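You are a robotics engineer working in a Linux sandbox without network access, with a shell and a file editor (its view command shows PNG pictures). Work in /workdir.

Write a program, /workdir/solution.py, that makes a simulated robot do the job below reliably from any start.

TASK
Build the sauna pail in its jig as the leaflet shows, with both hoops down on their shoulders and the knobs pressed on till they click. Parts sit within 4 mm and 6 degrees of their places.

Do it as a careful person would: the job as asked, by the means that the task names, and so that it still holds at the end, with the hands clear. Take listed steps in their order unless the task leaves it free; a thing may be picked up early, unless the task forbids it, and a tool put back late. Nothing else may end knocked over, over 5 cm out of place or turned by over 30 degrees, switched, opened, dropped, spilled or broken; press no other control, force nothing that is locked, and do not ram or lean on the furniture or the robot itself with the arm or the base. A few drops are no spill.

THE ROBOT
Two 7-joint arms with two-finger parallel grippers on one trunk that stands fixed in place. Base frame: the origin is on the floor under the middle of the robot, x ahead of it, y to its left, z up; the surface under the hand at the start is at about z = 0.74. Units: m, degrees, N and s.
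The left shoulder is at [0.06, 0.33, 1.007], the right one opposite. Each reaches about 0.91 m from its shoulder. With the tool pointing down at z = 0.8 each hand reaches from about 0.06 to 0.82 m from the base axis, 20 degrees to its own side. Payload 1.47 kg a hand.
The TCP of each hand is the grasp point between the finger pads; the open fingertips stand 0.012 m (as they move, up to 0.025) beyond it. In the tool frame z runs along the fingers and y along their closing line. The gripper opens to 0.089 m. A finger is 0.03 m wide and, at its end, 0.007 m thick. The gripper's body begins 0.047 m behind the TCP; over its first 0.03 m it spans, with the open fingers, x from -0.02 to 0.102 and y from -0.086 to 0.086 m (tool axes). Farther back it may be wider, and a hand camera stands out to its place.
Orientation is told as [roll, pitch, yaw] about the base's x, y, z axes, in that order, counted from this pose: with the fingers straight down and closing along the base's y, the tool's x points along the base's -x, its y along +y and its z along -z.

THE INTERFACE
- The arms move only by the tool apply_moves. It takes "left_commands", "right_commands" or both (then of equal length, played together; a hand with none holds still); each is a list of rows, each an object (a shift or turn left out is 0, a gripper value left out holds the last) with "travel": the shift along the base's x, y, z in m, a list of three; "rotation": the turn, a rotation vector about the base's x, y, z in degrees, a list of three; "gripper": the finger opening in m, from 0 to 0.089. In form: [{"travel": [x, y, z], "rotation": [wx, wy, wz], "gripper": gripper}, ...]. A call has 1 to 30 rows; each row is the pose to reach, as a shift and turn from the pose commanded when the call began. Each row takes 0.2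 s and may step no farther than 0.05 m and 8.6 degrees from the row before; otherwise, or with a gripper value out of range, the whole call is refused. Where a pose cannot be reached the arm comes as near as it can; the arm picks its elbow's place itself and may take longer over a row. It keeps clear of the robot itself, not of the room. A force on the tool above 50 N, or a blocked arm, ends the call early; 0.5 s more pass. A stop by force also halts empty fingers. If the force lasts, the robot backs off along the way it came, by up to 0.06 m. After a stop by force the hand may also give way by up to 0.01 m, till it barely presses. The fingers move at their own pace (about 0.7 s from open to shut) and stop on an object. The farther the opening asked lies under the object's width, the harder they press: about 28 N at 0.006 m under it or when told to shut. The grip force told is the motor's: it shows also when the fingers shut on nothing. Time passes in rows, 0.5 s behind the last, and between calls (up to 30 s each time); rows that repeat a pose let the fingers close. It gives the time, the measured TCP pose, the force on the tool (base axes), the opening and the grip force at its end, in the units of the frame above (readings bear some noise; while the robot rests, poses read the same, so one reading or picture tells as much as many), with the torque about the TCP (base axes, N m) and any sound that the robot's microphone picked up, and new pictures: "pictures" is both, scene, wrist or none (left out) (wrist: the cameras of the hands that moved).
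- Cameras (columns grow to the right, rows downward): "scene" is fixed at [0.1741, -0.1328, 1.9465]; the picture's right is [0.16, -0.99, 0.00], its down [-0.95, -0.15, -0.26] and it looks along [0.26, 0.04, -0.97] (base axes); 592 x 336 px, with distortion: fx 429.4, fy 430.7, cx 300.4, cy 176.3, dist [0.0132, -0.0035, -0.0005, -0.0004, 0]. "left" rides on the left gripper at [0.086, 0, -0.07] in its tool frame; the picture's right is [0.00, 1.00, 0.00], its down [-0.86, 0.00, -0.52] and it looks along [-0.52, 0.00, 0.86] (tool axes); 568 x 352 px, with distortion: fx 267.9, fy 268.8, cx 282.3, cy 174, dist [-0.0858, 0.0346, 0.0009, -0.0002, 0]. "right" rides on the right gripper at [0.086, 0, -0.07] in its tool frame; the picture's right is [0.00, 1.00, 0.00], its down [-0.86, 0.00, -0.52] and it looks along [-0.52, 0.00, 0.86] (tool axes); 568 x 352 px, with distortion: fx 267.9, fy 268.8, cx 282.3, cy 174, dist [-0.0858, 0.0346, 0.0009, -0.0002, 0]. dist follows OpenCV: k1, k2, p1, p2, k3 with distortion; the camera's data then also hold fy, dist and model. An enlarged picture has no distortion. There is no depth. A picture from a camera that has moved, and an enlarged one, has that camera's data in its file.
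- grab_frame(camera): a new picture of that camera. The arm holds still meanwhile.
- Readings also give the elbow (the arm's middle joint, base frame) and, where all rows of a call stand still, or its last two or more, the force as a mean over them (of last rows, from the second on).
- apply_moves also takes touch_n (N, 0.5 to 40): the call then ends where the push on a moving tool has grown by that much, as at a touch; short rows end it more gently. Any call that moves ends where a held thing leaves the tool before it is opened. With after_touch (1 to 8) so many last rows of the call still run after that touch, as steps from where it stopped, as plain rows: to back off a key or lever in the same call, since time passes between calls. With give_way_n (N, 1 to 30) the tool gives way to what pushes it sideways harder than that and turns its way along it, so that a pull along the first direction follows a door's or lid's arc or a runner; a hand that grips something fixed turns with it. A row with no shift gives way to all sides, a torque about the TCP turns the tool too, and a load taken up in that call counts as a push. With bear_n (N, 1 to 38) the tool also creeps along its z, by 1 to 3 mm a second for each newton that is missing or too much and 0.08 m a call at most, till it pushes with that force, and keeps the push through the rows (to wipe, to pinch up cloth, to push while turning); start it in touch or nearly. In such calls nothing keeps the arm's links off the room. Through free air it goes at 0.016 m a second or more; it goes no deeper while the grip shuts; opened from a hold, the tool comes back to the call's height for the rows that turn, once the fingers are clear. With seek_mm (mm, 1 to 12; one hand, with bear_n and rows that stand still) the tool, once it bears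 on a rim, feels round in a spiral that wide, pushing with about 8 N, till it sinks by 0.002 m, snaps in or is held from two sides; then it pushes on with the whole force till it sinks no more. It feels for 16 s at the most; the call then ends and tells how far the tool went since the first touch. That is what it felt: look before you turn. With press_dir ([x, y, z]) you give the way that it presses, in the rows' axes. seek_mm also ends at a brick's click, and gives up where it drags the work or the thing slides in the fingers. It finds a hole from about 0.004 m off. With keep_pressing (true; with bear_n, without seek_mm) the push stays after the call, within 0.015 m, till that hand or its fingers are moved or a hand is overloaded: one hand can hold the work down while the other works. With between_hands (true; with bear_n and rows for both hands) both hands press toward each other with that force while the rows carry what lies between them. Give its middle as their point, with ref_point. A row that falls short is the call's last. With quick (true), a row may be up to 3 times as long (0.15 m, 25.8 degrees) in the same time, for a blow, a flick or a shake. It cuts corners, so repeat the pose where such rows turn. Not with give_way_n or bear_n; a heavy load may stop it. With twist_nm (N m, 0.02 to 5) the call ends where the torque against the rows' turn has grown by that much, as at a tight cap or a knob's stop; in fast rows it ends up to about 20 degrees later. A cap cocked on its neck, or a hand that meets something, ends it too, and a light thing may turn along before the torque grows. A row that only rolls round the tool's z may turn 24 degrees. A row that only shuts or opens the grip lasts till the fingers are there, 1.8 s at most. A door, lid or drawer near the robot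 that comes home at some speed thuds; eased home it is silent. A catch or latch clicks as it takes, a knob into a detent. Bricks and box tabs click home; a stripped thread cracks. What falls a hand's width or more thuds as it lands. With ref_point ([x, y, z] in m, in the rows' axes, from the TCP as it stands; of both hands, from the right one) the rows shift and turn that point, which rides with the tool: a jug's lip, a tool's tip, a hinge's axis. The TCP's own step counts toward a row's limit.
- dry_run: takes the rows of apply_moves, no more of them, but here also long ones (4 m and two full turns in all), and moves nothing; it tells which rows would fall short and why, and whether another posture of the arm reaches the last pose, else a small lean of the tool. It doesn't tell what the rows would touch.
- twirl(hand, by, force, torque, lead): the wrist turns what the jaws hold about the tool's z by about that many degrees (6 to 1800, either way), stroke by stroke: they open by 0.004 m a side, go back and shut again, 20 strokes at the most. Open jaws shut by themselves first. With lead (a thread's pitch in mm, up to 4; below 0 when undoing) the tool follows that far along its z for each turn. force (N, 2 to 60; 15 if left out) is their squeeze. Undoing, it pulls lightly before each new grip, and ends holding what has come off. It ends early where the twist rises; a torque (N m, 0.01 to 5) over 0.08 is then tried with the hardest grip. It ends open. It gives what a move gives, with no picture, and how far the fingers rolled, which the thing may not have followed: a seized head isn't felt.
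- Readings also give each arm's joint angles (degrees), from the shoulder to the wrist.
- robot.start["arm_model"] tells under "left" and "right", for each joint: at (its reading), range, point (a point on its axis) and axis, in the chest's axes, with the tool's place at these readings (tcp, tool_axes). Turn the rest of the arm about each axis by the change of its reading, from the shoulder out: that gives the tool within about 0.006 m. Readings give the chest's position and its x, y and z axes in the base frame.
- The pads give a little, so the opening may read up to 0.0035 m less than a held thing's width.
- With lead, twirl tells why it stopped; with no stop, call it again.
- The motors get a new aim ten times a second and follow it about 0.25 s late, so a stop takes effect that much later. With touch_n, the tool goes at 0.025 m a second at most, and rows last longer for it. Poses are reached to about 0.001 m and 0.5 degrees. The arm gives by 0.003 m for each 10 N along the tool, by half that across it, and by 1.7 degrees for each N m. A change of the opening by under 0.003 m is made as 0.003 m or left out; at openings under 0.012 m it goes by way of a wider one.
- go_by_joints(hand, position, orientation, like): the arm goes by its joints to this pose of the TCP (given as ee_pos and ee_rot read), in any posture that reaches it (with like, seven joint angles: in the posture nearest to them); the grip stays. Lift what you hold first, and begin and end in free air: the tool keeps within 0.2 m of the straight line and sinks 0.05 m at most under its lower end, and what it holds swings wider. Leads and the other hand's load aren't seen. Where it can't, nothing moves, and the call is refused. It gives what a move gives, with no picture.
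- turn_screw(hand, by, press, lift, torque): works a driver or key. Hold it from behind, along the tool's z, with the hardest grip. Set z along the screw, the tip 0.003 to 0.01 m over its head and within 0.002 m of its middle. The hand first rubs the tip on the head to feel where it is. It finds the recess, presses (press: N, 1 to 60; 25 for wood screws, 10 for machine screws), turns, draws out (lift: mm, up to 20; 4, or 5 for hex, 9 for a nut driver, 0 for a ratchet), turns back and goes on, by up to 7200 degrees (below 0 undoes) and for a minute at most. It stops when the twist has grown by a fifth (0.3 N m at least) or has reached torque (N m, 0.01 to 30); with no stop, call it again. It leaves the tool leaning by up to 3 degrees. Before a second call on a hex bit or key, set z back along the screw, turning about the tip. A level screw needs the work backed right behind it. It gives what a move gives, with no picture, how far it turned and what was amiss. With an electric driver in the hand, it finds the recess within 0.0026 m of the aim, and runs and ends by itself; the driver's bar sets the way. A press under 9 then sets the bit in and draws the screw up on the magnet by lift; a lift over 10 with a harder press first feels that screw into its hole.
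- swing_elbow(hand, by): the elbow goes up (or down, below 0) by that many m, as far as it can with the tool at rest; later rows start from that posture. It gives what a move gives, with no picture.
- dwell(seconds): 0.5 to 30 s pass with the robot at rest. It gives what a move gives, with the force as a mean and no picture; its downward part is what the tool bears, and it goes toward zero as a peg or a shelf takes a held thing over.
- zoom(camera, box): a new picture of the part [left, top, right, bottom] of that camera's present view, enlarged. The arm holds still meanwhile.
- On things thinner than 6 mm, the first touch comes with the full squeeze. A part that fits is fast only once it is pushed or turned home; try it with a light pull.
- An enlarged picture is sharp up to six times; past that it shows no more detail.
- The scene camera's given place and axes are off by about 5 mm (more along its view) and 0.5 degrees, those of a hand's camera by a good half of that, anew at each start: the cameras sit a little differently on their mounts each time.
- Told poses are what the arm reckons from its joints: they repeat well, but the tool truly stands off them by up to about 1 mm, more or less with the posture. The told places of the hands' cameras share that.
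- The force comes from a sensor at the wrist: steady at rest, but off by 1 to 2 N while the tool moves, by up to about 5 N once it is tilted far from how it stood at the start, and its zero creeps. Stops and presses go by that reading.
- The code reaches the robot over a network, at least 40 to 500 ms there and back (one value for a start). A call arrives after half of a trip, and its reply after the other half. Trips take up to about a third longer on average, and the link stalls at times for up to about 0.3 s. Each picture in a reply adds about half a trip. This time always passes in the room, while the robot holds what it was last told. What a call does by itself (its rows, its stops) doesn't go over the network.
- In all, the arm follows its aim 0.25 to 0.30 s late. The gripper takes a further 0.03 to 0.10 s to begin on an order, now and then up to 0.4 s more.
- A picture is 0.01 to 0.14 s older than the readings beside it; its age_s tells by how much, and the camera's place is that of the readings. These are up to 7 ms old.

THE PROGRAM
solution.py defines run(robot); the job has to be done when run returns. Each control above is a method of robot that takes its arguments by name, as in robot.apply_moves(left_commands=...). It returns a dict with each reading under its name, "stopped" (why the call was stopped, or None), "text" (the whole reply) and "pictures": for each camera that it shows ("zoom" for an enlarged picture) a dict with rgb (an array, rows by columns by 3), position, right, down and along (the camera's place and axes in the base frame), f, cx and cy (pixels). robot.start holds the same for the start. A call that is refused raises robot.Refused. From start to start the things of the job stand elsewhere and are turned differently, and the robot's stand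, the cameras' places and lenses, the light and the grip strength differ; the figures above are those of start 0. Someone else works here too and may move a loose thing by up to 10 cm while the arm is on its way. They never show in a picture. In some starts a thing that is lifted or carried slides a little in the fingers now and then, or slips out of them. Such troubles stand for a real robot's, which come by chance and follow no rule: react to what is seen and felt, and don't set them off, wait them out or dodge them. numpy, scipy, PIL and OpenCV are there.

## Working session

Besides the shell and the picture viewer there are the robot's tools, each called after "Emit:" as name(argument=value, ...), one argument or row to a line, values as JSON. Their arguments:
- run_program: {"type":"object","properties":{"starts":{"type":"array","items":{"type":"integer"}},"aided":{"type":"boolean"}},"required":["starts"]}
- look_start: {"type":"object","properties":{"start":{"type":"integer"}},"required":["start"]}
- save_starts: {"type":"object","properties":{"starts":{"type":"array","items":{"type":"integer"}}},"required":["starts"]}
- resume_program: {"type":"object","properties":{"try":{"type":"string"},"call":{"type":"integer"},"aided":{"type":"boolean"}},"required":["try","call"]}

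Start 0 reads:
clock: 0.0
left_ee_pos: [0.3882, 0.0511, 1.0729]
left_ee_rot: [-0.1, -0.1, 0.0]
left_ft_force: [0.0, 0.0, 0.0]
left_wrist_torque: [0.0, 0.0, 0.0]
left_grip_width: 0.0889
left_finger_force: 0.2
left_joint angles: [36.0, -9.5, 3.9, 109.8, 0.7, 79.6, -140.3]
left_elbow: [0.06, 0.325, 1.305]
right_ee_pos: [0.5581, -0.3411, 1.0119]
right_ee_rot: [0.0, -0.1, -0.1]
right_ft_force: [0.0, 0.0, 0.0]
right_wrist_torque: [0.0, 0.0, 0.0]
right_grip_width: 0.0889
right_finger_force: 0.0
right_joint angles: [105.0, -36.1, -86.6, 102.6, -36.5, 81.8, -154.6]
right_elbow: [0.1549, -0.4807, 1.2459]
chest position: [-0.0, -0.0001, 1.007]
chest axes: [[1.0, 0.0, 0.0], [0.0, 1.0, 0.0], [0.0, 0.0, 1.0]]
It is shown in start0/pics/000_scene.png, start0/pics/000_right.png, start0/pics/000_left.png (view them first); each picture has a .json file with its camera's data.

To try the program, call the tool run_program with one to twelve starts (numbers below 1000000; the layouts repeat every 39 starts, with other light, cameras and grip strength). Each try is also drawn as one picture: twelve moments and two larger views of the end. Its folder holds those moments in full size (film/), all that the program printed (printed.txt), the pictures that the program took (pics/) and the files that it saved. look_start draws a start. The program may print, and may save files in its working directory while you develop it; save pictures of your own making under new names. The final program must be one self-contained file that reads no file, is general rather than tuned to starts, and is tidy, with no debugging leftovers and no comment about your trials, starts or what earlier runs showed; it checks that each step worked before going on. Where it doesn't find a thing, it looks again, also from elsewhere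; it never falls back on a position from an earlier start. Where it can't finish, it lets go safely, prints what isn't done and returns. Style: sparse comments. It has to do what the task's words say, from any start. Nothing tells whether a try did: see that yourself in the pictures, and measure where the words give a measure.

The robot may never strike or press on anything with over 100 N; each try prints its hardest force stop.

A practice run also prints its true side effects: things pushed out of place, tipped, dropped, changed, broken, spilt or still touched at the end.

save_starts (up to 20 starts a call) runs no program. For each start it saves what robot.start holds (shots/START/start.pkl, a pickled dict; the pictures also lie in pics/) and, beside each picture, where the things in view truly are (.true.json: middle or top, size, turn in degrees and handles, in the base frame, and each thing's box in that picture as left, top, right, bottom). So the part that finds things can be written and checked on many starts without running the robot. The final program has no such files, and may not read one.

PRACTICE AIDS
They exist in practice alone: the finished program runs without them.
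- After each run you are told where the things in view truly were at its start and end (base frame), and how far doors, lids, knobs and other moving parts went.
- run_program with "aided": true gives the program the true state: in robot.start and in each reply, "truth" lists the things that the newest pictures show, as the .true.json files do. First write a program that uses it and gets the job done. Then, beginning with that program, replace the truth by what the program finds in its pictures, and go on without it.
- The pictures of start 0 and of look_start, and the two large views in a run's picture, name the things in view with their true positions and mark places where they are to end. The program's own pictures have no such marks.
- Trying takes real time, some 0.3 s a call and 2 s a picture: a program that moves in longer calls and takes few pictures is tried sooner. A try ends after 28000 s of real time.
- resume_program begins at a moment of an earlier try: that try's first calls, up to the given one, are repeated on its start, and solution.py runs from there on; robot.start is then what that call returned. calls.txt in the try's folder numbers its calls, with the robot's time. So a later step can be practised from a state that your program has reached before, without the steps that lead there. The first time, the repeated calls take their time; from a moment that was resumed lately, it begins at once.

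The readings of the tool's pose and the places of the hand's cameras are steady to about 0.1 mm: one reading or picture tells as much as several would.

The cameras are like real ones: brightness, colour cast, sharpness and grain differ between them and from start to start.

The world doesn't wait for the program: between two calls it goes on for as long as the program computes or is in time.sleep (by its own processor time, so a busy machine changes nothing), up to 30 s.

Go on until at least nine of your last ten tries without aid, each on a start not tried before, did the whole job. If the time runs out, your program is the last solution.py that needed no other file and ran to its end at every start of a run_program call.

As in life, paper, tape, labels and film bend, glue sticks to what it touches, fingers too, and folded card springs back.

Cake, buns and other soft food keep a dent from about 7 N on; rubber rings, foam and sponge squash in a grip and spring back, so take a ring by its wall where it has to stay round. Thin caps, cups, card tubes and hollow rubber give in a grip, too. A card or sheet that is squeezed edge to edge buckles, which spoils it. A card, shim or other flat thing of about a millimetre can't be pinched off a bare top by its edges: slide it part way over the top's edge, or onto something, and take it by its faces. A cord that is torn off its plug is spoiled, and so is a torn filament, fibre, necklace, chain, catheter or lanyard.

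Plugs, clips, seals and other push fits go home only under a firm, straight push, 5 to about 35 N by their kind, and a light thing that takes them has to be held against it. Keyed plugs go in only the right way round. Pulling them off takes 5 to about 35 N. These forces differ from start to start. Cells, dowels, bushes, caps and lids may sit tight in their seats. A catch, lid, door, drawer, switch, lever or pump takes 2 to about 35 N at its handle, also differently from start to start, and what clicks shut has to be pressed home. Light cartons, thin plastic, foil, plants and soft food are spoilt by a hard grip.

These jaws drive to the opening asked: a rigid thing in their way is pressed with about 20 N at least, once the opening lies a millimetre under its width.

```bash
cd /workdir; ls -laR . | head -50; cat start0/pics/*.json; nproc; free -g; python -V
```

```text
.:
total 16
drwxr-xr-x  4 agent agent 4096 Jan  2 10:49 .
drwxr-xr-x 22 root  root  4096 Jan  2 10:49 ..
drwxr-xr-x  2 agent agent 4096 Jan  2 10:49 pics
drwxr-xr-x  3 agent agent 4096 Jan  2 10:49 start0

./pics:
total 8
drwxr-xr-x 2 agent agent 4096 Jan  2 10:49 .
drwxr-xr-x 4 agent agent 4096 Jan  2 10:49 ..

./start0:
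total 12
drwxr-xr-x 3 agent agent 4096 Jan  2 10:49 .
drwxr-xr-x 4 agent agent 4096 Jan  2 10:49 ..
drwxr-xr-x 2 agent agent 4096 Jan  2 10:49 pics

./start0/pics:
total 932
drwxr-xr-x 2 agent agent   4096 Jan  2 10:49 .
drwxr-xr-x 3 agent agent   4096 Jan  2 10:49 ..
-rw-r--r-- 1 agent agent    274 Jan  1  1970 000_left.json
-rw-r--r-- 1 agent agent 333725 Jan  1  1970 000_left.png
-rw-r--r-- 1 agent agent    276 Jan  1  1970 000_right.json
-rw-r--r-- 1 agent agent 305668 Jan  1  1970 000_right.png
-rw-r--r-- 1 agent agent    279 Jan  1  1970 000_scene.json
-rw-r--r-- 1 agent agent 290244 Jan  1  1970 000_scene.png
{"position": [0.3017, 0.0501, 1.1428], "right": [-0.0001, 1.0, -0.0019], "down": [0.8554, 0.0011, 0.518], "along": [0.518, -0.0016, -0.8554], "f": 267.9, "cx": 282.3, "cy": 174.0, "fy": 268.8, "dist": [-0.0858, 0.0346, 0.0009, -0.0002, 0], "model": "radial", "age_s": 0.026}{"position": [0.4715, -0.3398, 1.0809], "right": [0.0011, 1.0, -0.0004], "down": [0.8553, -0.0008, 0.5181], "along": [0.5181, -0.001, -0.8553], "f": 267.9, "cx": 282.3, "cy": 174.0, "fy": 268.8, "dist": [-0.0858, 0.0346, 0.0009, -0.0002, 0], "model": "radial", "age_s": 0.035}{"position": [0.1741, -0.1328, 1.9465], "right": [0.1561, -0.9877, 0.0], "down": [-0.9535, -0.1507, -0.2609], "along": [0.2577, 0.0407, -0.9654], "f": 429.4, "cx": 300.4, "cy": 176.3, "fy": 430.7, "dist": [0.0132, -0.0035, -0.0005, -0.0004, 0], "model": "radial", "age_s": 0.044}2
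               total        used        free      shared  buff/cache   available
Mem:               3           0           3           0           0           3
Swap:              0           0           0
Python 3.13.15
```

View /workdir/start0/pics/000_scene.png

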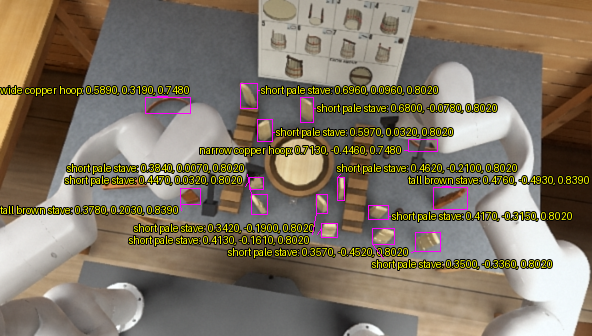

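View /workdir/start0/pics/000_right.png

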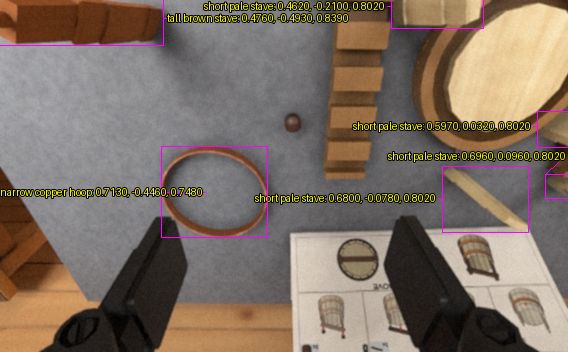

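View /workdir/start0/pics/000_left.png

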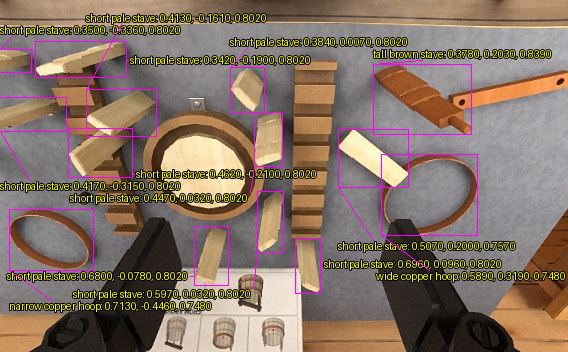

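Emit:
save_starts(
  starts=[0,1,2,3,4,5,6,7,8,9,10,11,12,13,14,15,16,17,18,19],
)

```text
shots/0: start.pkl, pics/000_scene.true.json, pics/000_right.true.json, pics/000_left.true.json
shots/1: start.pkl, pics/000_scene.true.json, pics/000_right.true.json, pics/000_left.true.json
shots/2: start.pkl, pics/000_scene.true.json, pics/000_right.true.json, pics/000_left.true.json
shots/3: start.pkl, pics/000_scene.true.json, pics/000_right.true.json, pics/000_left.true.json
shots/4: start.pkl, pics/000_scene.true.json, pics/000_right.true.json, pics/000_left.true.json
shots/5: start.pkl, pics/000_scene.true.json, pics/000_right.true.json, pics/000_left.true.json
shots/6: start.pkl, pics/000_scene.true.json, pics/000_right.true.json, pics/000_left.true.json
shots/7: start.pkl, pics/000_scene.true.json, pics/000_right.true.json, pics/000_left.true.json
shots/8: start.pkl, pics/000_scene.true.json, pics/000_right.true.json, pics/000_left.true.json
shots/9: start.pkl, pics/000_scene.true.json, pics/000_right.true.json, pics/000_left.true.json
shots/10: start.pkl, pics/000_scene.true.json, pics/000_right.true.json, pics/000_left.true.json
shots/11: start.pkl, pics/000_scene.true.json, pics/000_right.true.json, pics/000_left.true.json
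shots/12: start.pkl, pics/000_scene.true.json, pics/000_right.true.json, pics/000_left.true.json
shots/13: start.pkl, pics/000_scene.true.json, pics/000_right.true.json, pics/000_left.true.json
shots/14: start.pkl, pics/000_scene.true.json, pics/000_right.true.json, pics/000_left.true.json
shots/15: start.pkl, pics/000_scene.true.json, pics/000_right.true.json, pics/000_left.true.json
shots/16: start.pkl, pics/000_scene.true.json, pics/000_right.true.json, pics/000_left.true.json
shots/17: start.pkl, pics/000_scene.true.json, pics/000_right.true.json, pics/000_left.true.json
shots/18: start.pkl, pics/000_scene.true.json, pics/000_right.true.json, pics/000_left.true.json
shots/19: start.pkl, pics/000_scene.true.json, pics/000_right.true.json, pics/000_left.true.json
```

Emit:
look_start(
  start=1,
)

```text
clock: 0.0
left_ee_pos: [0.435, 0.1578, 1.0425]
left_ee_rot: [0.1, 0.1, 0.0]
left_ft_force: [0.0, 0.0, 0.0]
left_wrist_torque: [0.0, 0.0, 0.0]
left_grip_width: 0.0887
left_finger_force: 0.0
left_joint angles: [39.9, -13.2, -13.6, 117.9, -3.2, 75.1, -152.6]
left_elbow: [0.055, 0.351, 1.3041]
right_ee_pos: [0.4149, -0.2054, 1.0314]
right_ee_rot: [0.0, 0.0, -0.1]
right_ft_force: [0.0, 0.0, 0.0]
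right_wrist_torque: [0.0, 0.0, 0.0]
right_grip_width: 0.0887
right_finger_force: 0.1
right_joint angles: [79.4, -32.6, -47.7, 125.1, -23.9, 79.2, -138.6]
right_elbow: [0.074, -0.4631, 1.273]
chest position: [-0.0, -0.0001, 1.0071]
chest axes: [[1.0, -0.0002, 0.0], [0.0002, 1.0, 0.0], [0.0, 0.0, 1.0]]
pictures: runs/002_start1/pics/000_scene.png, runs/002_start1/pics/000_right.png, runs/002_start1/pics/000_left.png
```

```bash
cd /workdir; ls shots/0 shots/0/pics; cat shots/0/pics/000_scene.true.json; echo; cat shots/0/pics/000_left.true.json; echo;  cat shots/0/pics/000_right.true.json; python -c "
import pickle
d=pickle.load(open('shots/0/start.pkl','rb'))
for k,v in d.items():
    if k!='pictures': print(k,v)
print({k:{a:(b.shape if a=='rgb' else b) for a,b in v.items()} for k,v in d['pictures'].items()})
"
```

```text
shots/0:
pics
start.pkl

shots/0/pics:
000_left.json
000_left.png
000_left.true.json
000_right.json
000_right.png
000_right.true.json
000_scene.json
000_scene.png
000_scene.true.json
{"time_s": 0.0, "things": [{"name": "tall brown stave", "centre": [0.476, -0.493, 0.839], "size": [0.022, 0.038, 0.199], "yaw": 58.0, "tilt": 0, "foot_top_z": [0.74, 0.939], "box": [433, 187, 467, 209]}, {"name": "short pale stave", "centre": [0.68, -0.078, 0.802], "size": [0.02, 0.038, 0.125], "yaw": -25.0, "tilt": 0, "foot_top_z": [0.74, 0.865], "box": [300, 97, 313, 122]}, {"name": "short pale stave", "centre": [0.357, -0.452, 0.802], "size": [0.02, 0.038, 0.125], "yaw": 122.0, "tilt": 0, "foot_top_z": [0.74, 0.865], "box": [415, 232, 440, 251]}, {"name": "short pale stave", "centre": [0.462, -0.21, 0.802], "size": [0.02, 0.038, 0.125], "yaw": -79.0, "tilt": 0, "foot_top_z": [0.74, 0.865], "box": [337, 177, 344, 200]}, {"name": "short pale stave", "centre": [0.417, -0.315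, 0.802], "size": [0.02, 0.038, 0.125], "yaw": -9.0, "tilt": 0, "foot_top_z": [0.74, 0.865], "box": [368, 205, 388, 219]}, {"name": "short pale stave", "centre": [0.342, -0.19, 0.802], "size": [0.02, 0.038, 0.125], "yaw": -174.0, "tilt": 0, "foot_top_z": [0.74, 0.865], "box": [321, 223, 337, 237]}, {"name": "short pale stave", "centre": [0.35, -0.336, 0.802], "size": [0.02, 0.038, 0.125], "yaw": 171.0, "tilt": 0, "foot_top_z": [0.74, 0.865], "box": [372, 228, 394, 244]}, {"name": "tall brown stave", "centre": [0.378, 0.203, 0.839], "size": [0.022, 0.038, 0.199], "yaw": -157.0, "tilt": 0, "foot_top_z": [0.74, 0.939], "box": [180, 188, 200, 204]}, {"name": "short pale stave", "centre": [0.696, 0.096, 0.802], "size": [0.02, 0.038, 0.125], "yaw": -33.0, "tilt": 0, "foot_top_z": [0.74, 0.865], "box": [240, 83, 257, 108]}, {"name": "short pale stave", "centre": [0.447, 0.032, 0.802], "size": [0.02, 0.038, 0.125], "yaw": -160.0, "tilt": 0, "foot_top_z": [0.74, 0.865], "box": [249, 177, 263, 189]}, {"name": "short pale stave", "centre": [0.384, 0.007, 0.802], "size": [0.02, 0.038, 0.125], "yaw": -47.0, "tilt": 0, "foot_top_z": [0.74, 0.865], "box": [251, 194, 267, 214]}, {"name": "short pale stave", "centre": [0.507, 0.2, 0.757], "size": [0.02, 0.038, 0.125], "yaw": -125.0, "tilt": 80, "foot_top_z": [0.736, 0.778]}, {"name": "short pale stave", "centre": [0.413, -0.161, 0.802], "size": [0.02, 0.038, 0.125], "yaw": -40.0, "tilt": 0, "foot_top_z": [0.74, 0.865], "box": [316, 194, 327, 213]}, {"name": "short pale stave", "centre": [0.597, 0.032, 0.802], "size": [0.02, 0.038, 0.125], "yaw": 43.0, "tilt": 0, "foot_top_z": [0.74, 0.865], "box": [257, 119, 272, 141]}, {"name": "wide copper hoop", "centre": [0.589, 0.319, 0.748], "size": [0.172, 0.172, 0.017], "yaw": 30.0, "tilt": 0, "foot_top_z":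 [0.74, 0.757], "box": [145, 97, 190, 113]}, {"name": "narrow copper hoop", "centre": [0.713, -0.446, 0.748], "size": [0.161, 0.161, 0.017], "yaw": -4.0, "tilt": 0, "foot_top_z": [0.74, 0.757], "box": [408, 139, 437, 151]}]}
{"time_s": 0.0, "things": [{"name": "tall brown stave", "centre": [0.476, -0.493, 0.839], "size": [0.022, 0.038, 0.199], "yaw": 58.0, "tilt": 0, "foot_top_z": [0.74, 0.939]}, {"name": "short pale stave", "centre": [0.68, -0.078, 0.802], "size": [0.02, 0.038, 0.125], "yaw": -25.0, "tilt": 0, "foot_top_z": [0.74, 0.865], "box": [194, 226, 228, 285]}, {"name": "short pale stave", "centre": [0.357, -0.452, 0.802], "size": [0.02, 0.038, 0.125], "yaw": 122.0, "tilt": 0, "foot_top_z": [0.74, 0.865]}, {"name": "short pale stave", "centre": [0.462, -0.21, 0.802], "size": [0.02, 0.038, 0.125], "yaw": -79.0, "tilt": 0, "foot_top_z": [0.74, 0.865], "box": [68, 128, 132, 177]}, {"name": "short pale stave", "centre": [0.417, -0.315, 0.802], "size": [0.02, 0.038, 0.125], "yaw": -9.0, "tilt": 0, "foot_top_z": [0.74, 0.865], "box": [-7, 97, 66, 131]}, {"name": "short pale stave", "centre": [0.342, -0.19, 0.802], "size": [0.02, 0.038, 0.125], "yaw": -174.0, "tilt": 0, "foot_top_z": [0.74, 0.865], "box": [35, 41, 126, 77]}, {"name": "short pale stave", "centre": [0.35, -0.336, 0.802], "size": [0.02, 0.038, 0.125], "yaw": 171.0, "tilt": 0, "foot_top_z": [0.74, 0.865], "box": [-7, 49, 31, 72]}, {"name": "tall brown stave", "centre": [0.378, 0.203, 0.839], "size": [0.022, 0.038, 0.199], "yaw": -157.0, "tilt": 0, "foot_top_z": [0.74, 0.939], "box": [373, 64, 471, 134]}, {"name": "short pale stave", "centre": [0.696, 0.096, 0.802], "size": [0.02, 0.038, 0.125], "yaw": -33.0, "tilt": 0, "foot_top_z": [0.74, 0.865], "box": [295, 238, 320, 293]}, {"name": "short pale stave", "centre":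 [0.447, 0.032, 0.802], "size": [0.02, 0.038, 0.125], "yaw": -160.0, "tilt": 0, "foot_top_z": [0.74, 0.865], "box": [254, 112, 282, 166]}, {"name": "short pale stave", "centre": [0.384, 0.007, 0.802], "size": [0.02, 0.038, 0.125], "yaw": -47.0, "tilt": 0, "foot_top_z": [0.74, 0.865], "box": [230, 67, 264, 112]}, {"name": "short pale stave", "centre": [0.507, 0.2, 0.757], "size": [0.02, 0.038, 0.125], "yaw": -125.0, "tilt": 80, "foot_top_z": [0.736, 0.778], "box": [338, 129, 408, 187]}, {"name": "short pale stave", "centre": [0.413, -0.161, 0.802], "size": [0.02, 0.038, 0.125], "yaw": -40.0, "tilt": 0, "foot_top_z": [0.74, 0.865], "box": [86, 89, 156, 136]}, {"name": "short pale stave", "centre": [0.597, 0.032, 0.802], "size": [0.02, 0.038, 0.125], "yaw": 43.0, "tilt": 0, "foot_top_z": [0.74, 0.865], "box": [257, 191, 283, 252]}, {"name": "wide copper hoop", "centre": [0.589, 0.319, 0.748], "size": [0.172, 0.172, 0.017], "yaw": 30.0, "tilt": 0, "foot_top_z": [0.74, 0.757], "box": [381, 154, 477, 235]}, {"name": "narrow copper hoop", "centre": [0.713, -0.446, 0.748], "size": [0.161, 0.161, 0.017], "yaw": -4.0, "tilt": 0, "foot_top_z": [0.74, 0.757], "box": [9, 209, 93, 270]}]}
{"time_s": 0.0, "things": [{"name": "tall brown stave", "centre": [0.476, -0.493, 0.839], "size": [0.022, 0.038, 0.199], "yaw": 58.0, "tilt": 0, "foot_top_z": [0.74, 0.939], "box": [-9, -6, 163, 45]}, {"name": "short pale stave", "centre": [0.68, -0.078, 0.802], "size": [0.02, 0.038, 0.125], "yaw": -25.0, "tilt": 0, "foot_top_z": [0.74, 0.865], "box": [442, 166, 528, 232]}, {"name": "short pale stave", "centre": [0.357, -0.452, 0.802], "size": [0.02, 0.038, 0.125], "yaw": 122.0, "tilt": 0, "foot_top_z": [0.74, 0.865]}, {"name": "short pale stave", "centre": [0.462, -0.21, 0.802], "size": [0.02, 0.038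, 0.125], "yaw": -79.0, "tilt": 0, "foot_top_z": [0.74, 0.865], "box": [391, -7, 483, 28]}, {"name": "short pale stave", "centre": [0.417, -0.315, 0.802], "size": [0.02, 0.038, 0.125], "yaw": -9.0, "tilt": 0, "foot_top_z": [0.74, 0.865]}, {"name": "short pale stave", "centre": [0.342, -0.19, 0.802], "size": [0.02, 0.038, 0.125], "yaw": -174.0, "tilt": 0, "foot_top_z": [0.74, 0.865]}, {"name": "short pale stave", "centre": [0.35, -0.336, 0.802], "size": [0.02, 0.038, 0.125], "yaw": 171.0, "tilt": 0, "foot_top_z": [0.74, 0.865]}, {"name": "tall brown stave", "centre": [0.378, 0.203, 0.839], "size": [0.022, 0.038, 0.199], "yaw": -157.0, "tilt": 0, "foot_top_z": [0.74, 0.939]}, {"name": "short pale stave", "centre": [0.696, 0.096, 0.802], "size": [0.02, 0.038, 0.125], "yaw": -33.0, "tilt": 0, "foot_top_z": [0.74, 0.865], "box": [545, 174, 571, 198]}, {"name": "short pale stave", "centre": [0.447, 0.032, 0.802], "size": [0.02, 0.038, 0.125], "yaw": -160.0, "tilt": 0, "foot_top_z": [0.74, 0.865]}, {"name": "short pale stave", "centre": [0.384, 0.007, 0.802], "size": [0.02, 0.038, 0.125], "yaw": -47.0, "tilt": 0, "foot_top_z": [0.74, 0.865]}, {"name": "short pale stave", "centre": [0.507, 0.2, 0.757], "size": [0.02, 0.038, 0.125], "yaw": -125.0, "tilt": 80, "foot_top_z": [0.736, 0.778]}, {"name": "short pale stave", "centre": [0.413, -0.161, 0.802], "size": [0.02, 0.038, 0.125], "yaw": -40.0, "tilt": 0, "foot_top_z": [0.74, 0.865]}, {"name": "short pale stave", "centre": [0.597, 0.032, 0.802], "size": [0.02, 0.038, 0.125], "yaw": 43.0, "tilt": 0, "foot_top_z": [0.74, 0.865], "box": [537, 111, 571, 147]}, {"name": "wide copper hoop", "centre": [0.589, 0.319, 0.748], "size": [0.172, 0.172, 0.017], "yaw": 30.0, "tilt": 0, "foot_top_z": [0.74, 0.757]}, {"name": "narrow copper hoop",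 "centre": [0.713, -0.446, 0.748], "size": [0.161, 0.161, 0.017], "yaw": -4.0, "tilt": 0, "foot_top_z": [0.74, 0.757], "box": [161, 146, 267, 237]}]}stopped None
text clock: 0.0
left_ee_pos: [0.3882, 0.0511, 1.0729]
left_ee_rot: [-0.1, -0.1, 0.0]
left_ft_force: [0.0, 0.0, 0.0]
left_wrist_torque: [0.0, 0.0, 0.0]
left_grip_width: 0.0889
left_finger_force: 0.2
left_joint angles: [36.0, -9.5, 3.9, 109.8, 0.7, 79.6, -140.3]
left_elbow: [0.06, 0.325, 1.305]
right_ee_pos: [0.5581, -0.3411, 1.0119]
right_ee_rot: [0.0, -0.1, -0.1]
right_ft_force: [0.0, 0.0, 0.0]
right_wrist_torque: [0.0, 0.0, 0.0]
right_grip_width: 0.0889
right_finger_force: 0.0
right_joint angles: [105.0, -36.1, -86.6, 102.6, -36.5, 81.8, -154.6]
right_elbow: [0.1549, -0.4807, 1.2459]
chest position: [-0.0, -0.0001, 1.007]
chest axes: [[1.0, 0.0, 0.0], [0.0, 1.0, 0.0], [0.0, 0.0, 1.0]]
clock 0.0
left_ee_pos [0.3882, 0.0511, 1.0729]
left_ee_rot [-0.1, -0.1, 0.0]
left_ft_force [0.0, 0.0, 0.0]
left_wrist_torque [0.0, 0.0, 0.0]
left_grip_width 0.0889
left_finger_force 0.2
left_joint angles [36.0, -9.5, 3.9, 109.8, 0.7, 79.6, -140.3]
left_elbow [0.06, 0.325, 1.305]
right_ee_pos [0.5581, -0.3411, 1.0119]
right_ee_rot [0.0, -0.1, -0.1]
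right_ft_force [0.0, 0.0, 0.0]
right_wrist_torque [0.0, 0.0, 0.0]
right_grip_width 0.0889
right_finger_force 0.0
right_joint angles [105.0, -36.1, -86.6, 102.6, -36.5, 81.8, -154.6]
right_elbow [0.1549, -0.4807, 1.2459]
chest position [-0.0, -0.0001, 1.007]
chest axes [[1.0, 0.0, 0.0], [0.0, 1.0, 0.0], [0.0, 0.0, 1.0]]
arm_model {'left': {'at': [35.99, -9.55, 3.95, 109.84, 0.72, 79.56, -140.27], 'range': [[-175.0, 175.0], [-116.0, 118.0], [-175.0, 175.0], [-3.0, 181.0], [-175.0, 175.0], [-95.0, 178.0], [-175.0, 175.0]], 'point': [[0.06, 0.33, 0.0], [0.06, 0.33, 0.0], [0.0207, 0.3586, 0.2889], [0.0603, 0.3253, 0.2976], [0.3295, 0.1002, 0.3126], [0.3295, 0.1002, 0.3126], [0.388, 0.0514, 0.2157]], 'axis': [[0.0, 0.0, -1.0], [0.5876, 0.8092, 0.0], [0.1342, -0.0974, -0.9862], [0.6411, 0.7673, 0.0114], [-0.7563, 0.6293, 0.179], [0.6395, 0.7688, -0.0009], [-0.0012, 0.0021, 1.0]], 'slides': [False, False, False, False, False, False, False], 'tcp': [0.3882, 0.0511, 0.0659], 'tool_axes': [[-1.0, 0.0004, -0.0012], [0.0004, 1.0, -0.0021], [0.0012, -0.0021, -1.0]]}, 'right': {'at': [105.05, -36.11, -86.56, 102.65, -36.51, 81.76, -154.6], 'range': [[-175.0, 175.0], [-116.0, 118.0], [-175.0, 175.0], [-3.0, 181.0], [-175.0, 175.0], [-95.0, 178.0], [-175.0, 175.0]], 'point': [[0.06, -0.33, 0.0], [0.06, -0.33, 0.0], [0.1048, -0.4967, 0.2367], [0.1548, -0.4807, 0.2386], [0.489, -0.3736, 0.2515], [0.489, -0.3736, 0.2515], [0.5578, -0.3411, 0.1546]], 'axis': [[0.0, 0.0, 1.0], [-0.9657, -0.2596, 0.0], [0.153, -0.5691, 0.8079], [-0.2673, 0.7632, 0.5882], [0.8948, 0.4231, -0.1424], [-0.4276, 0.904, -0.0008], [0.0011, -0.0003, -1.0]], 'slides': [False, False, False, False, False, False, False], 'tcp': [0.558, -0.3412, 0.0048], 'tool_axes': [[-1.0, 0.0014, -0.0011], [0.0014, 1.0, -0.0003], [0.0011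, -0.0003, -1.0]]}}
{'scene': {'position': array([ 0.1741, -0.1328,  1.9465]), 'right': array([ 0.1561, -0.9877,  0.    ]), 'down': array([-0.9535, -0.1507, -0.2609]), 'along': array([ 0.2577,  0.0407, -0.9654]), 'f': 429.4, 'cx': 300.4, 'cy': 176.3, 'fy': 430.7, 'dist': array([ 0.0132, -0.0035, -0.0005, -0.0004,  0.    ]), 'model': 'radial', 'age_s': 0.044, 'rgb': (336, 592, 3)}, 'right': {'position': array([ 0.4715, -0.3398,  1.0809]), 'right': array([ 1.1e-03,  1.0e+00, -4.0e-04]), 'down': array([ 8.553e-01, -8.000e-04,  5.181e-01]), 'along': array([ 0.5181, -0.001 , -0.8553]), 'f': 267.9, 'cx': 282.3, 'cy': 174.0, 'fy': 268.8, 'dist': array([-0.0858,  0.0346,  0.0009, -0.0002,  0.    ]), 'model': 'radial', 'age_s': 0.035, 'rgb': (352, 568, 3)}, 'left': {'position': array([0.3017, 0.0501, 1.1428]), 'right': array([-1.0e-04,  1.0e+00, -1.9e-03]), 'down': array([0.8554, 0.0011, 0.518 ]), 'along': array([ 0.518 , -0.0016, -0.8554]), 'f': 267.9, 'cx': 282.3, 'cy': 174.0, 'fy': 268.8, 'dist': array([-0.0858,  0.0346,  0.0009, -0.0002,  0.    ]), 'model': 'radial', 'age_s': 0.026, 'rgb': (352, 568, 3)}}
```

View /workdir/runs/002_start1/pics/000_scene.png

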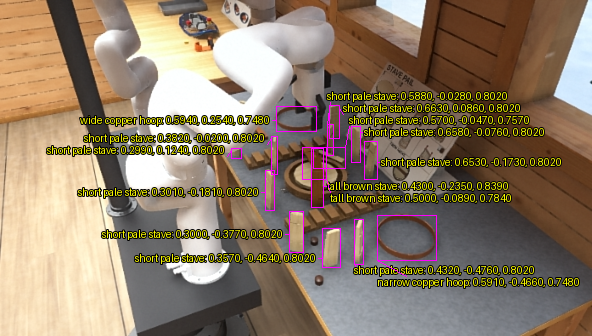

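```bash
cd /workdir; mkdir -p v; cat > mont.py <<'E'
import sys,pickle,numpy as np
from PIL import Image
def mont(ims,cols,out):
    w=max(i.size[0] for i in ims);h=max(i.size[1] for i in ims)
    rows=(len(ims)+cols-1)//cols
    M=Image.new('RGB',(w*cols,h*rows))
    for k,i in enumerate(ims): M.paste(i,((k%cols)*w,(k//cols)*h))
    M.save(out)
if __name__=='__main__':
    mont([Image.open(f) for f in sys.argv[3:]],int(sys.argv[2]),sys.argv[1])
E
python - <<'E'
import pickle
from mont import *
for g in range(2):
    ims=[]
    for s in range(g*4,g*4+4):
        d=pickle.load(open(f'shots/{s}/start.pkl','rb'))
        for c in ('scene','left','right'): ims.append(Image.fromarray(d['pictures'][c]['rgb']))
    mont(ims,3,f'v/m{g}.png')
import json
for s in range(20):
    d=pickle.load(open(f'shots/{s}/start.pkl','rb'))
    print(s,d['pictures']['scene']['position'],d['pictures']['scene']['f'],d['pictures']['scene']['rgb'].shape,d['pictures']['left']['f'],d['pictures']['left']['rgb'].shape,d['pictures']['right']['f'],d['left_ee_pos'],d['right_ee_pos'],d['chest position'],d['arm_model']['left']['point'][0])
E
```

```text
0 [ 0.1741 -0.1328  1.9465] 429.4 (336, 592, 3) 267.9 (352, 568, 3) 267.9 [0.3882, 0.0511, 1.0729] [0.5581, -0.3411, 1.0119] [-0.0, -0.0001, 1.007] [0.06, 0.33, 0.0]
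1 [-0.0728 -1.1932  1.6553] 465.2 (336, 592, 3) 267.9 (352, 568, 3) 267.9 [0.435, 0.1578, 1.0425] [0.4149, -0.2054, 1.0314] [-0.0, -0.0001, 1.0071] [0.06, 0.33, 0.0]
2 [ 0.0851 -0.2725  1.8763] 428.8 (336, 592, 3) 267.9 (352, 568, 3) 267.9 [0.4503, 0.1058, 1.022] [0.3854, -0.2549, 1.0607] [0.0, -0.0001, 1.007] [0.06, 0.33, 0.0]
3 [ 0.0695 -0.7737  1.4884] 392.2 (336, 592, 3) 267.9 (352, 568, 3) 267.9 [0.4041, 0.4974, 1.0444] [0.4635, -0.0065, 1.1003] [-0.0001, -0.0001, 1.0069] [0.06, 0.33, 0.0]
4 [0.3589 0.7779 1.4671] 357.6 (336, 592, 3) 267.9 (352, 568, 3) 267.9 [0.3607, 0.1535, 1.0927] [0.4214, -0.1919, 1.0239] [-0.0, 0.0, 1.0071] [0.06, 0.33, 0.0]
5 [-0.0379  0.3115  2.1451] 465.2 (336, 592, 3) 267.9 (352, 568, 3) 267.9 [0.462, 0.2356, 1.056] [0.3459, -0.1841, 1.1028] [-0.0002, 0.0001, 1.0071] [0.06, 0.33, 0.0]
6 [ 0.2402 -0.8568  1.5055] 385.0 (336, 592, 3) 267.9 (352, 568, 3) 267.9 [0.4361, 0.1544, 1.0288] [0.4161, -0.2026, 1.0348] [0.0002, 0.0001, 1.0069] [0.06, 0.33, 0.0]
7 [-0.0791  0.4006  1.7285] 462.1 (336, 592, 3) 267.9 (352, 568, 3) 267.9 [0.4688, 0.336, 1.06] [0.5224, -0.0494, 1.0414] [0.0, -0.0001, 1.0071] [0.06, 0.33, 0.0]
8 [0.1801 0.1776 1.9218] 426.3 (336, 592, 3) 267.9 (352, 568, 3) 267.9 [0.3826, 0.2596, 1.0975] [0.3814, -0.0902, 1.0991] [0.0001, 0.0001, 1.0069] [0.06, 0.33, 0.0]
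9 [0.3128 0.5685 1.7023] 371.4 (336, 592, 3) 267.9 (352, 568, 3) 267.9 [0.4646, 0.2976, 0.999] [0.446, -0.1221, 1.0278] [-0.0001, -0.0002, 1.0071] [0.06, 0.33, 0.0]
10 [0.2853 0.7918 1.4951] 380.3 (336, 592, 3) 267.9 (352, 568, 3) 267.9 [0.4579, 0.0667, 1.0088] [0.5209, -0.3024, 1.0129] [-0.0, -0.0001, 1.0069] [0.06, 0.33, 0.0]
11 [ 0.0306 -0.7905  1.4115] 465.2 (336, 592, 3) 267.9 (352, 568, 3) 267.9 [0.381, 0.2632, 1.092] [0.4444, -0.1291, 0.996] [-0.0001, -0.0, 1.007] [0.06, 0.33, 0.0]
12 [-0.1862 -0.0207  2.2268] 465.2 (336, 592, 3) 267.9 (352, 568, 3) 267.9 [0.3835, 0.0796, 1.0784] [0.3692, -0.3372, 1.0765] [-0.0001, 0.0002, 1.0068] [0.06, 0.33, 0.0]
13 [ 0.1369 -0.9072  1.9695] 465.2 (336, 592, 3) 267.9 (352, 568, 3) 267.9 [0.4619, 0.0274, 1.01] [0.4624, -0.4163, 1.0019] [0.0001, -0.0001, 1.0071] [0.06, 0.33, 0.0]
14 [ 0.0374 -0.9219  1.4209] 463.5 (336, 592, 3) 267.9 (352, 568, 3) 267.9 [0.367, 0.1374, 1.1003] [0.3742, -0.1156, 1.0995] [0.0001, -0.0, 1.0073] [0.06, 0.33, 0.0]
15 [ 0.1802 -0.9909  1.5177] 422.3 (336, 592, 3) 267.9 (352, 568, 3) 267.9 [0.455, 0.0826, 0.9957] [0.3672, -0.281, 1.1043] [0.0, 0.0002, 1.0069] [0.06, 0.33, 0.0]
16 [ 0.2396 -0.817   1.4226] 399.3 (336, 592, 3) 267.9 (352, 568, 3) 267.9 [0.4627, 0.4407, 1.1006] [0.4623, -0.0269, 1.0026] [-0.0001, 0.0001, 1.007] [0.06, 0.33, 0.0]
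17 [ 0.1336 -0.8582  1.4207] 422.3 (336, 592, 3) 267.9 (352, 568, 3) 267.9 [0.3486, 0.1794, 1.106] [0.4254, -0.1828, 1.0386] [0.0001, -0.0002, 1.0071] [0.06, 0.33, 0.0]
18 [ 0.1522 -0.7426  1.5889] 390.4 (336, 592, 3) 267.9 (352, 568, 3) 267.9 [0.4773, 0.3053, 0.9985] [0.4553, -0.0843, 1.0071] [0.0002, -0.0, 1.007] [0.06, 0.33, 0.0]
19 [0.0204 0.041  1.9309] 446.3 (336, 592, 3) 267.9 (352, 568, 3) 267.9 [0.4445, 0.1284, 1.0279] [0.35, -0.1762, 1.0995] [-0.0, -0.0, 1.0071] [0.06, 0.33, 0.0]
```

View /workdir/v/m0.png

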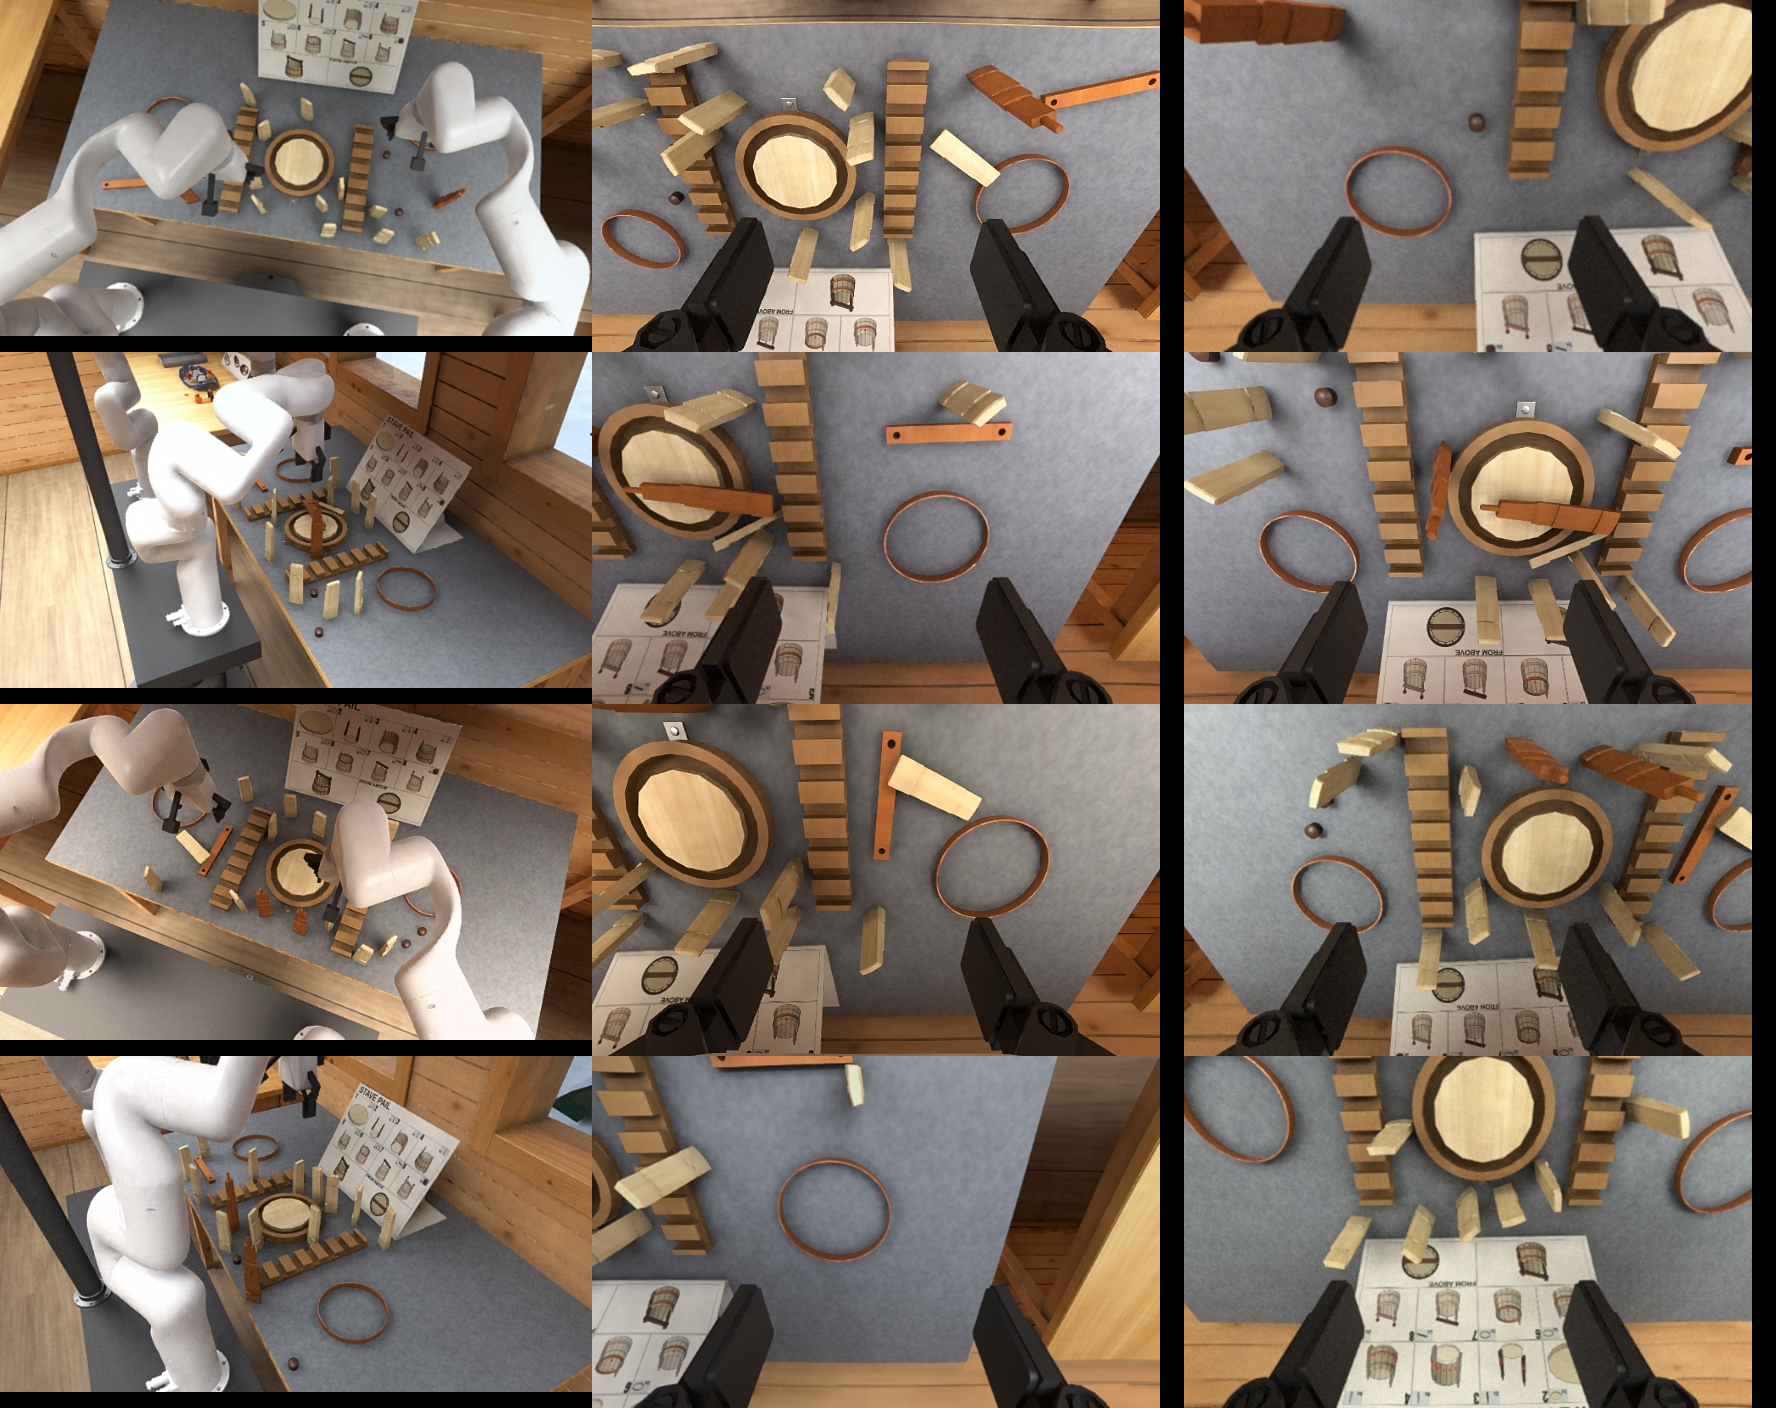

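Emit:
save_starts(
  starts=[20,21,22,23,24,25,26,27,28,29,30,31,32,33,34,35,36,37,38,39],
)

```text
shots/20: start.pkl, pics/000_scene.true.json, pics/000_right.true.json, pics/000_left.true.json
shots/21: start.pkl, pics/000_scene.true.json, pics/000_right.true.json, pics/000_left.true.json
shots/22: start.pkl, pics/000_scene.true.json, pics/000_right.true.json, pics/000_left.true.json
shots/23: start.pkl, pics/000_scene.true.json, pics/000_right.true.json, pics/000_left.true.json
shots/24: start.pkl, pics/000_scene.true.json, pics/000_right.true.json, pics/000_left.true.json
shots/25: start.pkl, pics/000_scene.true.json, pics/000_right.true.json, pics/000_left.true.json
shots/26: start.pkl, pics/000_scene.true.json, pics/000_right.true.json, pics/000_left.true.json
shots/27: start.pkl, pics/000_scene.true.json, pics/000_right.true.json, pics/000_left.true.json
shots/28: start.pkl, pics/000_scene.true.json, pics/000_right.true.json, pics/000_left.true.json
shots/29: start.pkl, pics/000_scene.true.json, pics/000_right.true.json, pics/000_left.true.json
shots/30: start.pkl, pics/000_scene.true.json, pics/000_right.true.json, pics/000_left.true.json
shots/31: start.pkl, pics/000_scene.true.json, pics/000_right.true.json, pics/000_left.true.json
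shots/32: start.pkl, pics/000_scene.true.json, pics/000_right.true.json, pics/000_left.true.json
shots/33: start.pkl, pics/000_scene.true.json, pics/000_right.true.json, pics/000_left.true.json
shots/34: start.pkl, pics/000_scene.true.json, pics/000_right.true.json, pics/000_left.true.json
shots/35: start.pkl, pics/000_scene.true.json, pics/000_right.true.json, pics/000_left.true.json
shots/36: start.pkl, pics/000_scene.true.json, pics/000_right.true.json, pics/000_left.true.json
shots/37: start.pkl, pics/000_scene.true.json, pics/000_right.true.json, pics/000_left.true.json
shots/38: start.pkl, pics/000_scene.true.json, pics/000_right.true.json, pics/000_left.true.json
shots/39: start.pkl, pics/000_scene.true.json, pics/000_right.true.json, pics/000_left.true.json
```

```bash
cd /workdir; python - <<'E'
import json,collections
for s in range(40):
    T={}
    for c in ('scene','left','right'):
        for t in json.load(open(f'shots/{s}/pics/000_{c}.true.json'))['things']:
            T[(t['name'],tuple(t['centre']))]=t
    cnt=collections.Counter(k[0] for k in T)
    print(s,dict(cnt),[ (t['name'][:5],t['centre'],t['yaw'],t['tilt']) for t in T.values() if t['tilt']>0])
E
```

```text
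0 {'tall brown stave': 2, 'short pale stave': 12, 'wide copper hoop': 1, 'narrow copper hoop': 1} [('short', [0.507, 0.2, 0.757], -125.0, 80)]
1 {'tall brown stave': 2, 'short pale stave': 12, 'wide copper hoop': 1, 'narrow copper hoop': 1} [('tall ', [0.5, -0.089, 0.784], 67.0, 82), ('short', [0.57, -0.047, 0.757], 24.0, 90)]
2 {'tall brown stave': 2, 'short pale stave': 12, 'wide copper hoop': 1, 'narrow copper hoop': 1} [('short', [0.443, 0.188, 0.756], 91.0, 95)]
3 {'tall brown stave': 2, 'short pale stave': 12, 'wide copper hoop': 1, 'narrow copper hoop': 1} []
4 {'tall brown stave': 2, 'short pale stave': 12, 'wide copper hoop': 1, 'narrow copper hoop': 1} []
5 {'tall brown stave': 2, 'short pale stave': 12, 'wide copper hoop': 1, 'narrow copper hoop': 1} [('short', [0.495, -0.275, 0.777], -130.0, 88)]
6 {'tall brown stave': 2, 'short pale stave': 12, 'wide copper hoop': 1, 'narrow copper hoop': 1} []
7 {'tall brown stave': 2, 'short pale stave': 12, 'wide copper hoop': 1, 'narrow copper hoop': 1} []
8 {'tall brown stave': 2, 'short pale stave': 12, 'wide copper hoop': 1, 'narrow copper hoop': 1} []
9 {'tall brown stave': 2, 'short pale stave': 12, 'wide copper hoop': 1, 'narrow copper hoop': 1} []
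10 {'tall brown stave': 2, 'short pale stave': 12, 'wide copper hoop': 1, 'narrow copper hoop': 1} [('tall ', [0.462, -0.281, 0.772], 166.0, 93)]
11 {'tall brown stave': 2, 'short pale stave': 12, 'wide copper hoop': 1, 'narrow copper hoop': 1} [('short', [0.57, 0.14, 0.777], -92.0, 88)]
12 {'tall brown stave': 2, 'short pale stave': 12, 'wide copper hoop': 1, 'narrow copper hoop': 1} [('short', [0.298, -0.053, 0.749], -87.0, 88), ('short', [0.529, -0.006, 0.765], -93.0, 78)]
13 {'tall brown stave': 2, 'short pale stave': 12, 'wide copper hoop': 1, 'narrow copper hoop': 1} [('short', [0.572, -0.164, 0.779], -93.0, 81)]
14 {'tall brown stave': 2, 'short pale stave': 12, 'wide copper hoop': 1, 'narrow copper hoop': 1} []
15 {'tall brown stave': 2, 'short pale stave': 12, 'wide copper hoop': 1, 'narrow copper hoop': 1} []
16 {'tall brown stave': 2, 'short pale stave': 12, 'wide copper hoop': 1, 'narrow copper hoop': 1} [('tall ', [0.765, -0.093, 0.745], 74.0, 94), ('short', [0.367, 0.112, 0.749], -75.0, 88), ('short', [0.386, 0.026, 0.749], -5.0, 88), ('short', [0.733, -0.106, 0.749], 114.0, 88), ('short', [0.532, 0.496, 0.749], -127.0, 88)]
17 {'tall brown stave': 2, 'short pale stave': 12, 'wide copper hoop': 1, 'narrow copper hoop': 1} [('short', [0.52, 0.243, 0.746], 126.0, 94)]
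18 {'tall brown stave': 2, 'short pale stave': 12, 'wide copper hoop': 1, 'narrow copper hoop': 1} [('tall ', [0.627, -0.046, 0.756], 177.0, 90), ('short', [0.62, 0.119, 0.749], 95.0, 88), ('short', [0.681, -0.123, 0.749], 105.0, 88)]
19 {'tall brown stave': 2, 'short pale stave': 12, 'wide copper hoop': 1, 'narrow copper hoop': 1} []
20 {'tall brown stave': 2, 'short pale stave': 12, 'wide copper hoop': 1, 'narrow copper hoop': 1} []
21 {'tall brown stave': 2, 'short pale stave': 12, 'wide copper hoop': 1, 'narrow copper hoop': 1} []
22 {'tall brown stave': 2, 'short pale stave': 12, 'wide copper hoop': 1, 'narrow copper hoop': 1} []
23 {'tall brown stave': 2, 'short pale stave': 12, 'wide copper hoop': 1, 'narrow copper hoop': 1} [('short', [0.453, -0.303, 0.749], 178.0, 88)]
24 {'tall brown stave': 2, 'short pale stave': 12, 'wide copper hoop': 1, 'narrow copper hoop': 1} [('short', [0.544, 0.204, 0.757], 14.0, 90)]
25 {'tall brown stave': 2, 'short pale stave': 12, 'wide copper hoop': 1, 'narrow copper hoop': 1} [('tall ', [0.573, -0.227, 0.764], -67.0, 83)]
26 {'tall brown stave': 2, 'short pale stave': 12, 'wide copper hoop': 1, 'narrow copper hoop': 1} [('short', [0.706, -0.222, 0.757], -171.0, 90), ('short', [0.642, -0.363, 0.749], 159.0, 88)]
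27 {'tall brown stave': 2, 'short pale stave': 12, 'wide copper hoop': 1, 'narrow copper hoop': 1} [('tall ', [0.667, -0.32, 0.776], 131.0, 73), ('short', [0.742, -0.34, 0.783], -170.0, 52)]
28 {'tall brown stave': 2, 'short pale stave': 12, 'wide copper hoop': 1, 'narrow copper hoop': 1} []
29 {'tall brown stave': 2, 'short pale stave': 12, 'wide copper hoop': 1, 'narrow copper hoop': 1} []
30 {'tall brown stave': 2, 'short pale stave': 12, 'wide copper hoop': 1, 'narrow copper hoop': 1} [('short', [0.295, -0.101, 0.749], 8.0, 88)]
31 {'tall brown stave': 2, 'short pale stave': 12, 'wide copper hoop': 1, 'narrow copper hoop': 1} []
32 {'tall brown stave': 2, 'short pale stave': 12, 'wide copper hoop': 1, 'narrow copper hoop': 1} [('short', [0.465, -0.408, 0.761], 111.0, 79), ('short', [0.491, -0.045, 0.778], 30.0, 87)]
33 {'tall brown stave': 2, 'short pale stave': 12, 'wide copper hoop': 1, 'narrow copper hoop': 1} [('tall ', [0.679, 0.142, 0.756], -55.0, 90), ('short', [0.638, 0.203, 0.749], -108.0, 88)]
34 {'tall brown stave': 2, 'short pale stave': 10, 'wide copper hoop': 1, 'narrow copper hoop': 1, 'pail handle bar': 1, 'handle knob': 1} []
35 {'tall brown stave': 2, 'short pale stave': 12, 'wide copper hoop': 1, 'narrow copper hoop': 1} []
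36 {'tall brown stave': 2, 'short pale stave': 12, 'wide copper hoop': 1, 'narrow copper hoop': 1} [('short', [0.595, 0.02, 0.749], 151.0, 88)]
37 {'tall brown stave': 2, 'short pale stave': 12, 'wide copper hoop': 1, 'narrow copper hoop': 1} []
38 {'tall brown stave': 2, 'short pale stave': 11, 'wide copper hoop': 1, 'narrow copper hoop': 1, 'pail handle bar': 1} [('short', [0.611, -0.054, 0.757], 23.0, 90), ('short', [0.286, -0.007, 0.749], 0.0, 88)]
39 {'tall brown stave': 2, 'short pale stave': 12, 'wide copper hoop': 1, 'narrow copper hoop': 1} [('short', [0.507, 0.2, 0.757], -125.0, 80)]
```

```bash
cd /workdir; cat > solution.py <<'E'
import numpy as np
from scipy.spatial.transform import Rotation as Rot
R0=np.diag([-1.,1,-1])
def run(robot):
    print(robot.start.get('truth'))
    st=robot.start
    r=robot.go_by_joints(hand='left',position=[0.35,0.45,1.1],orientation=[0,0,0])
    print(r['text'])
    r=robot.go_by_joints(hand='right',position=[0.55,-0.07,1.05],orientation=[0,-30,0])
    print(r['text'])
    r=robot.grab_frame(camera='right')
    print(r['text'])
    for box in ([142,88,426,264],[142,0,426,176],[142,176,426,352]):
        r=robot.zoom(camera='right',box=box)
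        print({k:(v if k!='rgb' else v.shape) for k,v in r['pictures']['zoom'].items()})
    r=robot.grab_frame(camera='scene')
E
```

```text
(no output)
```

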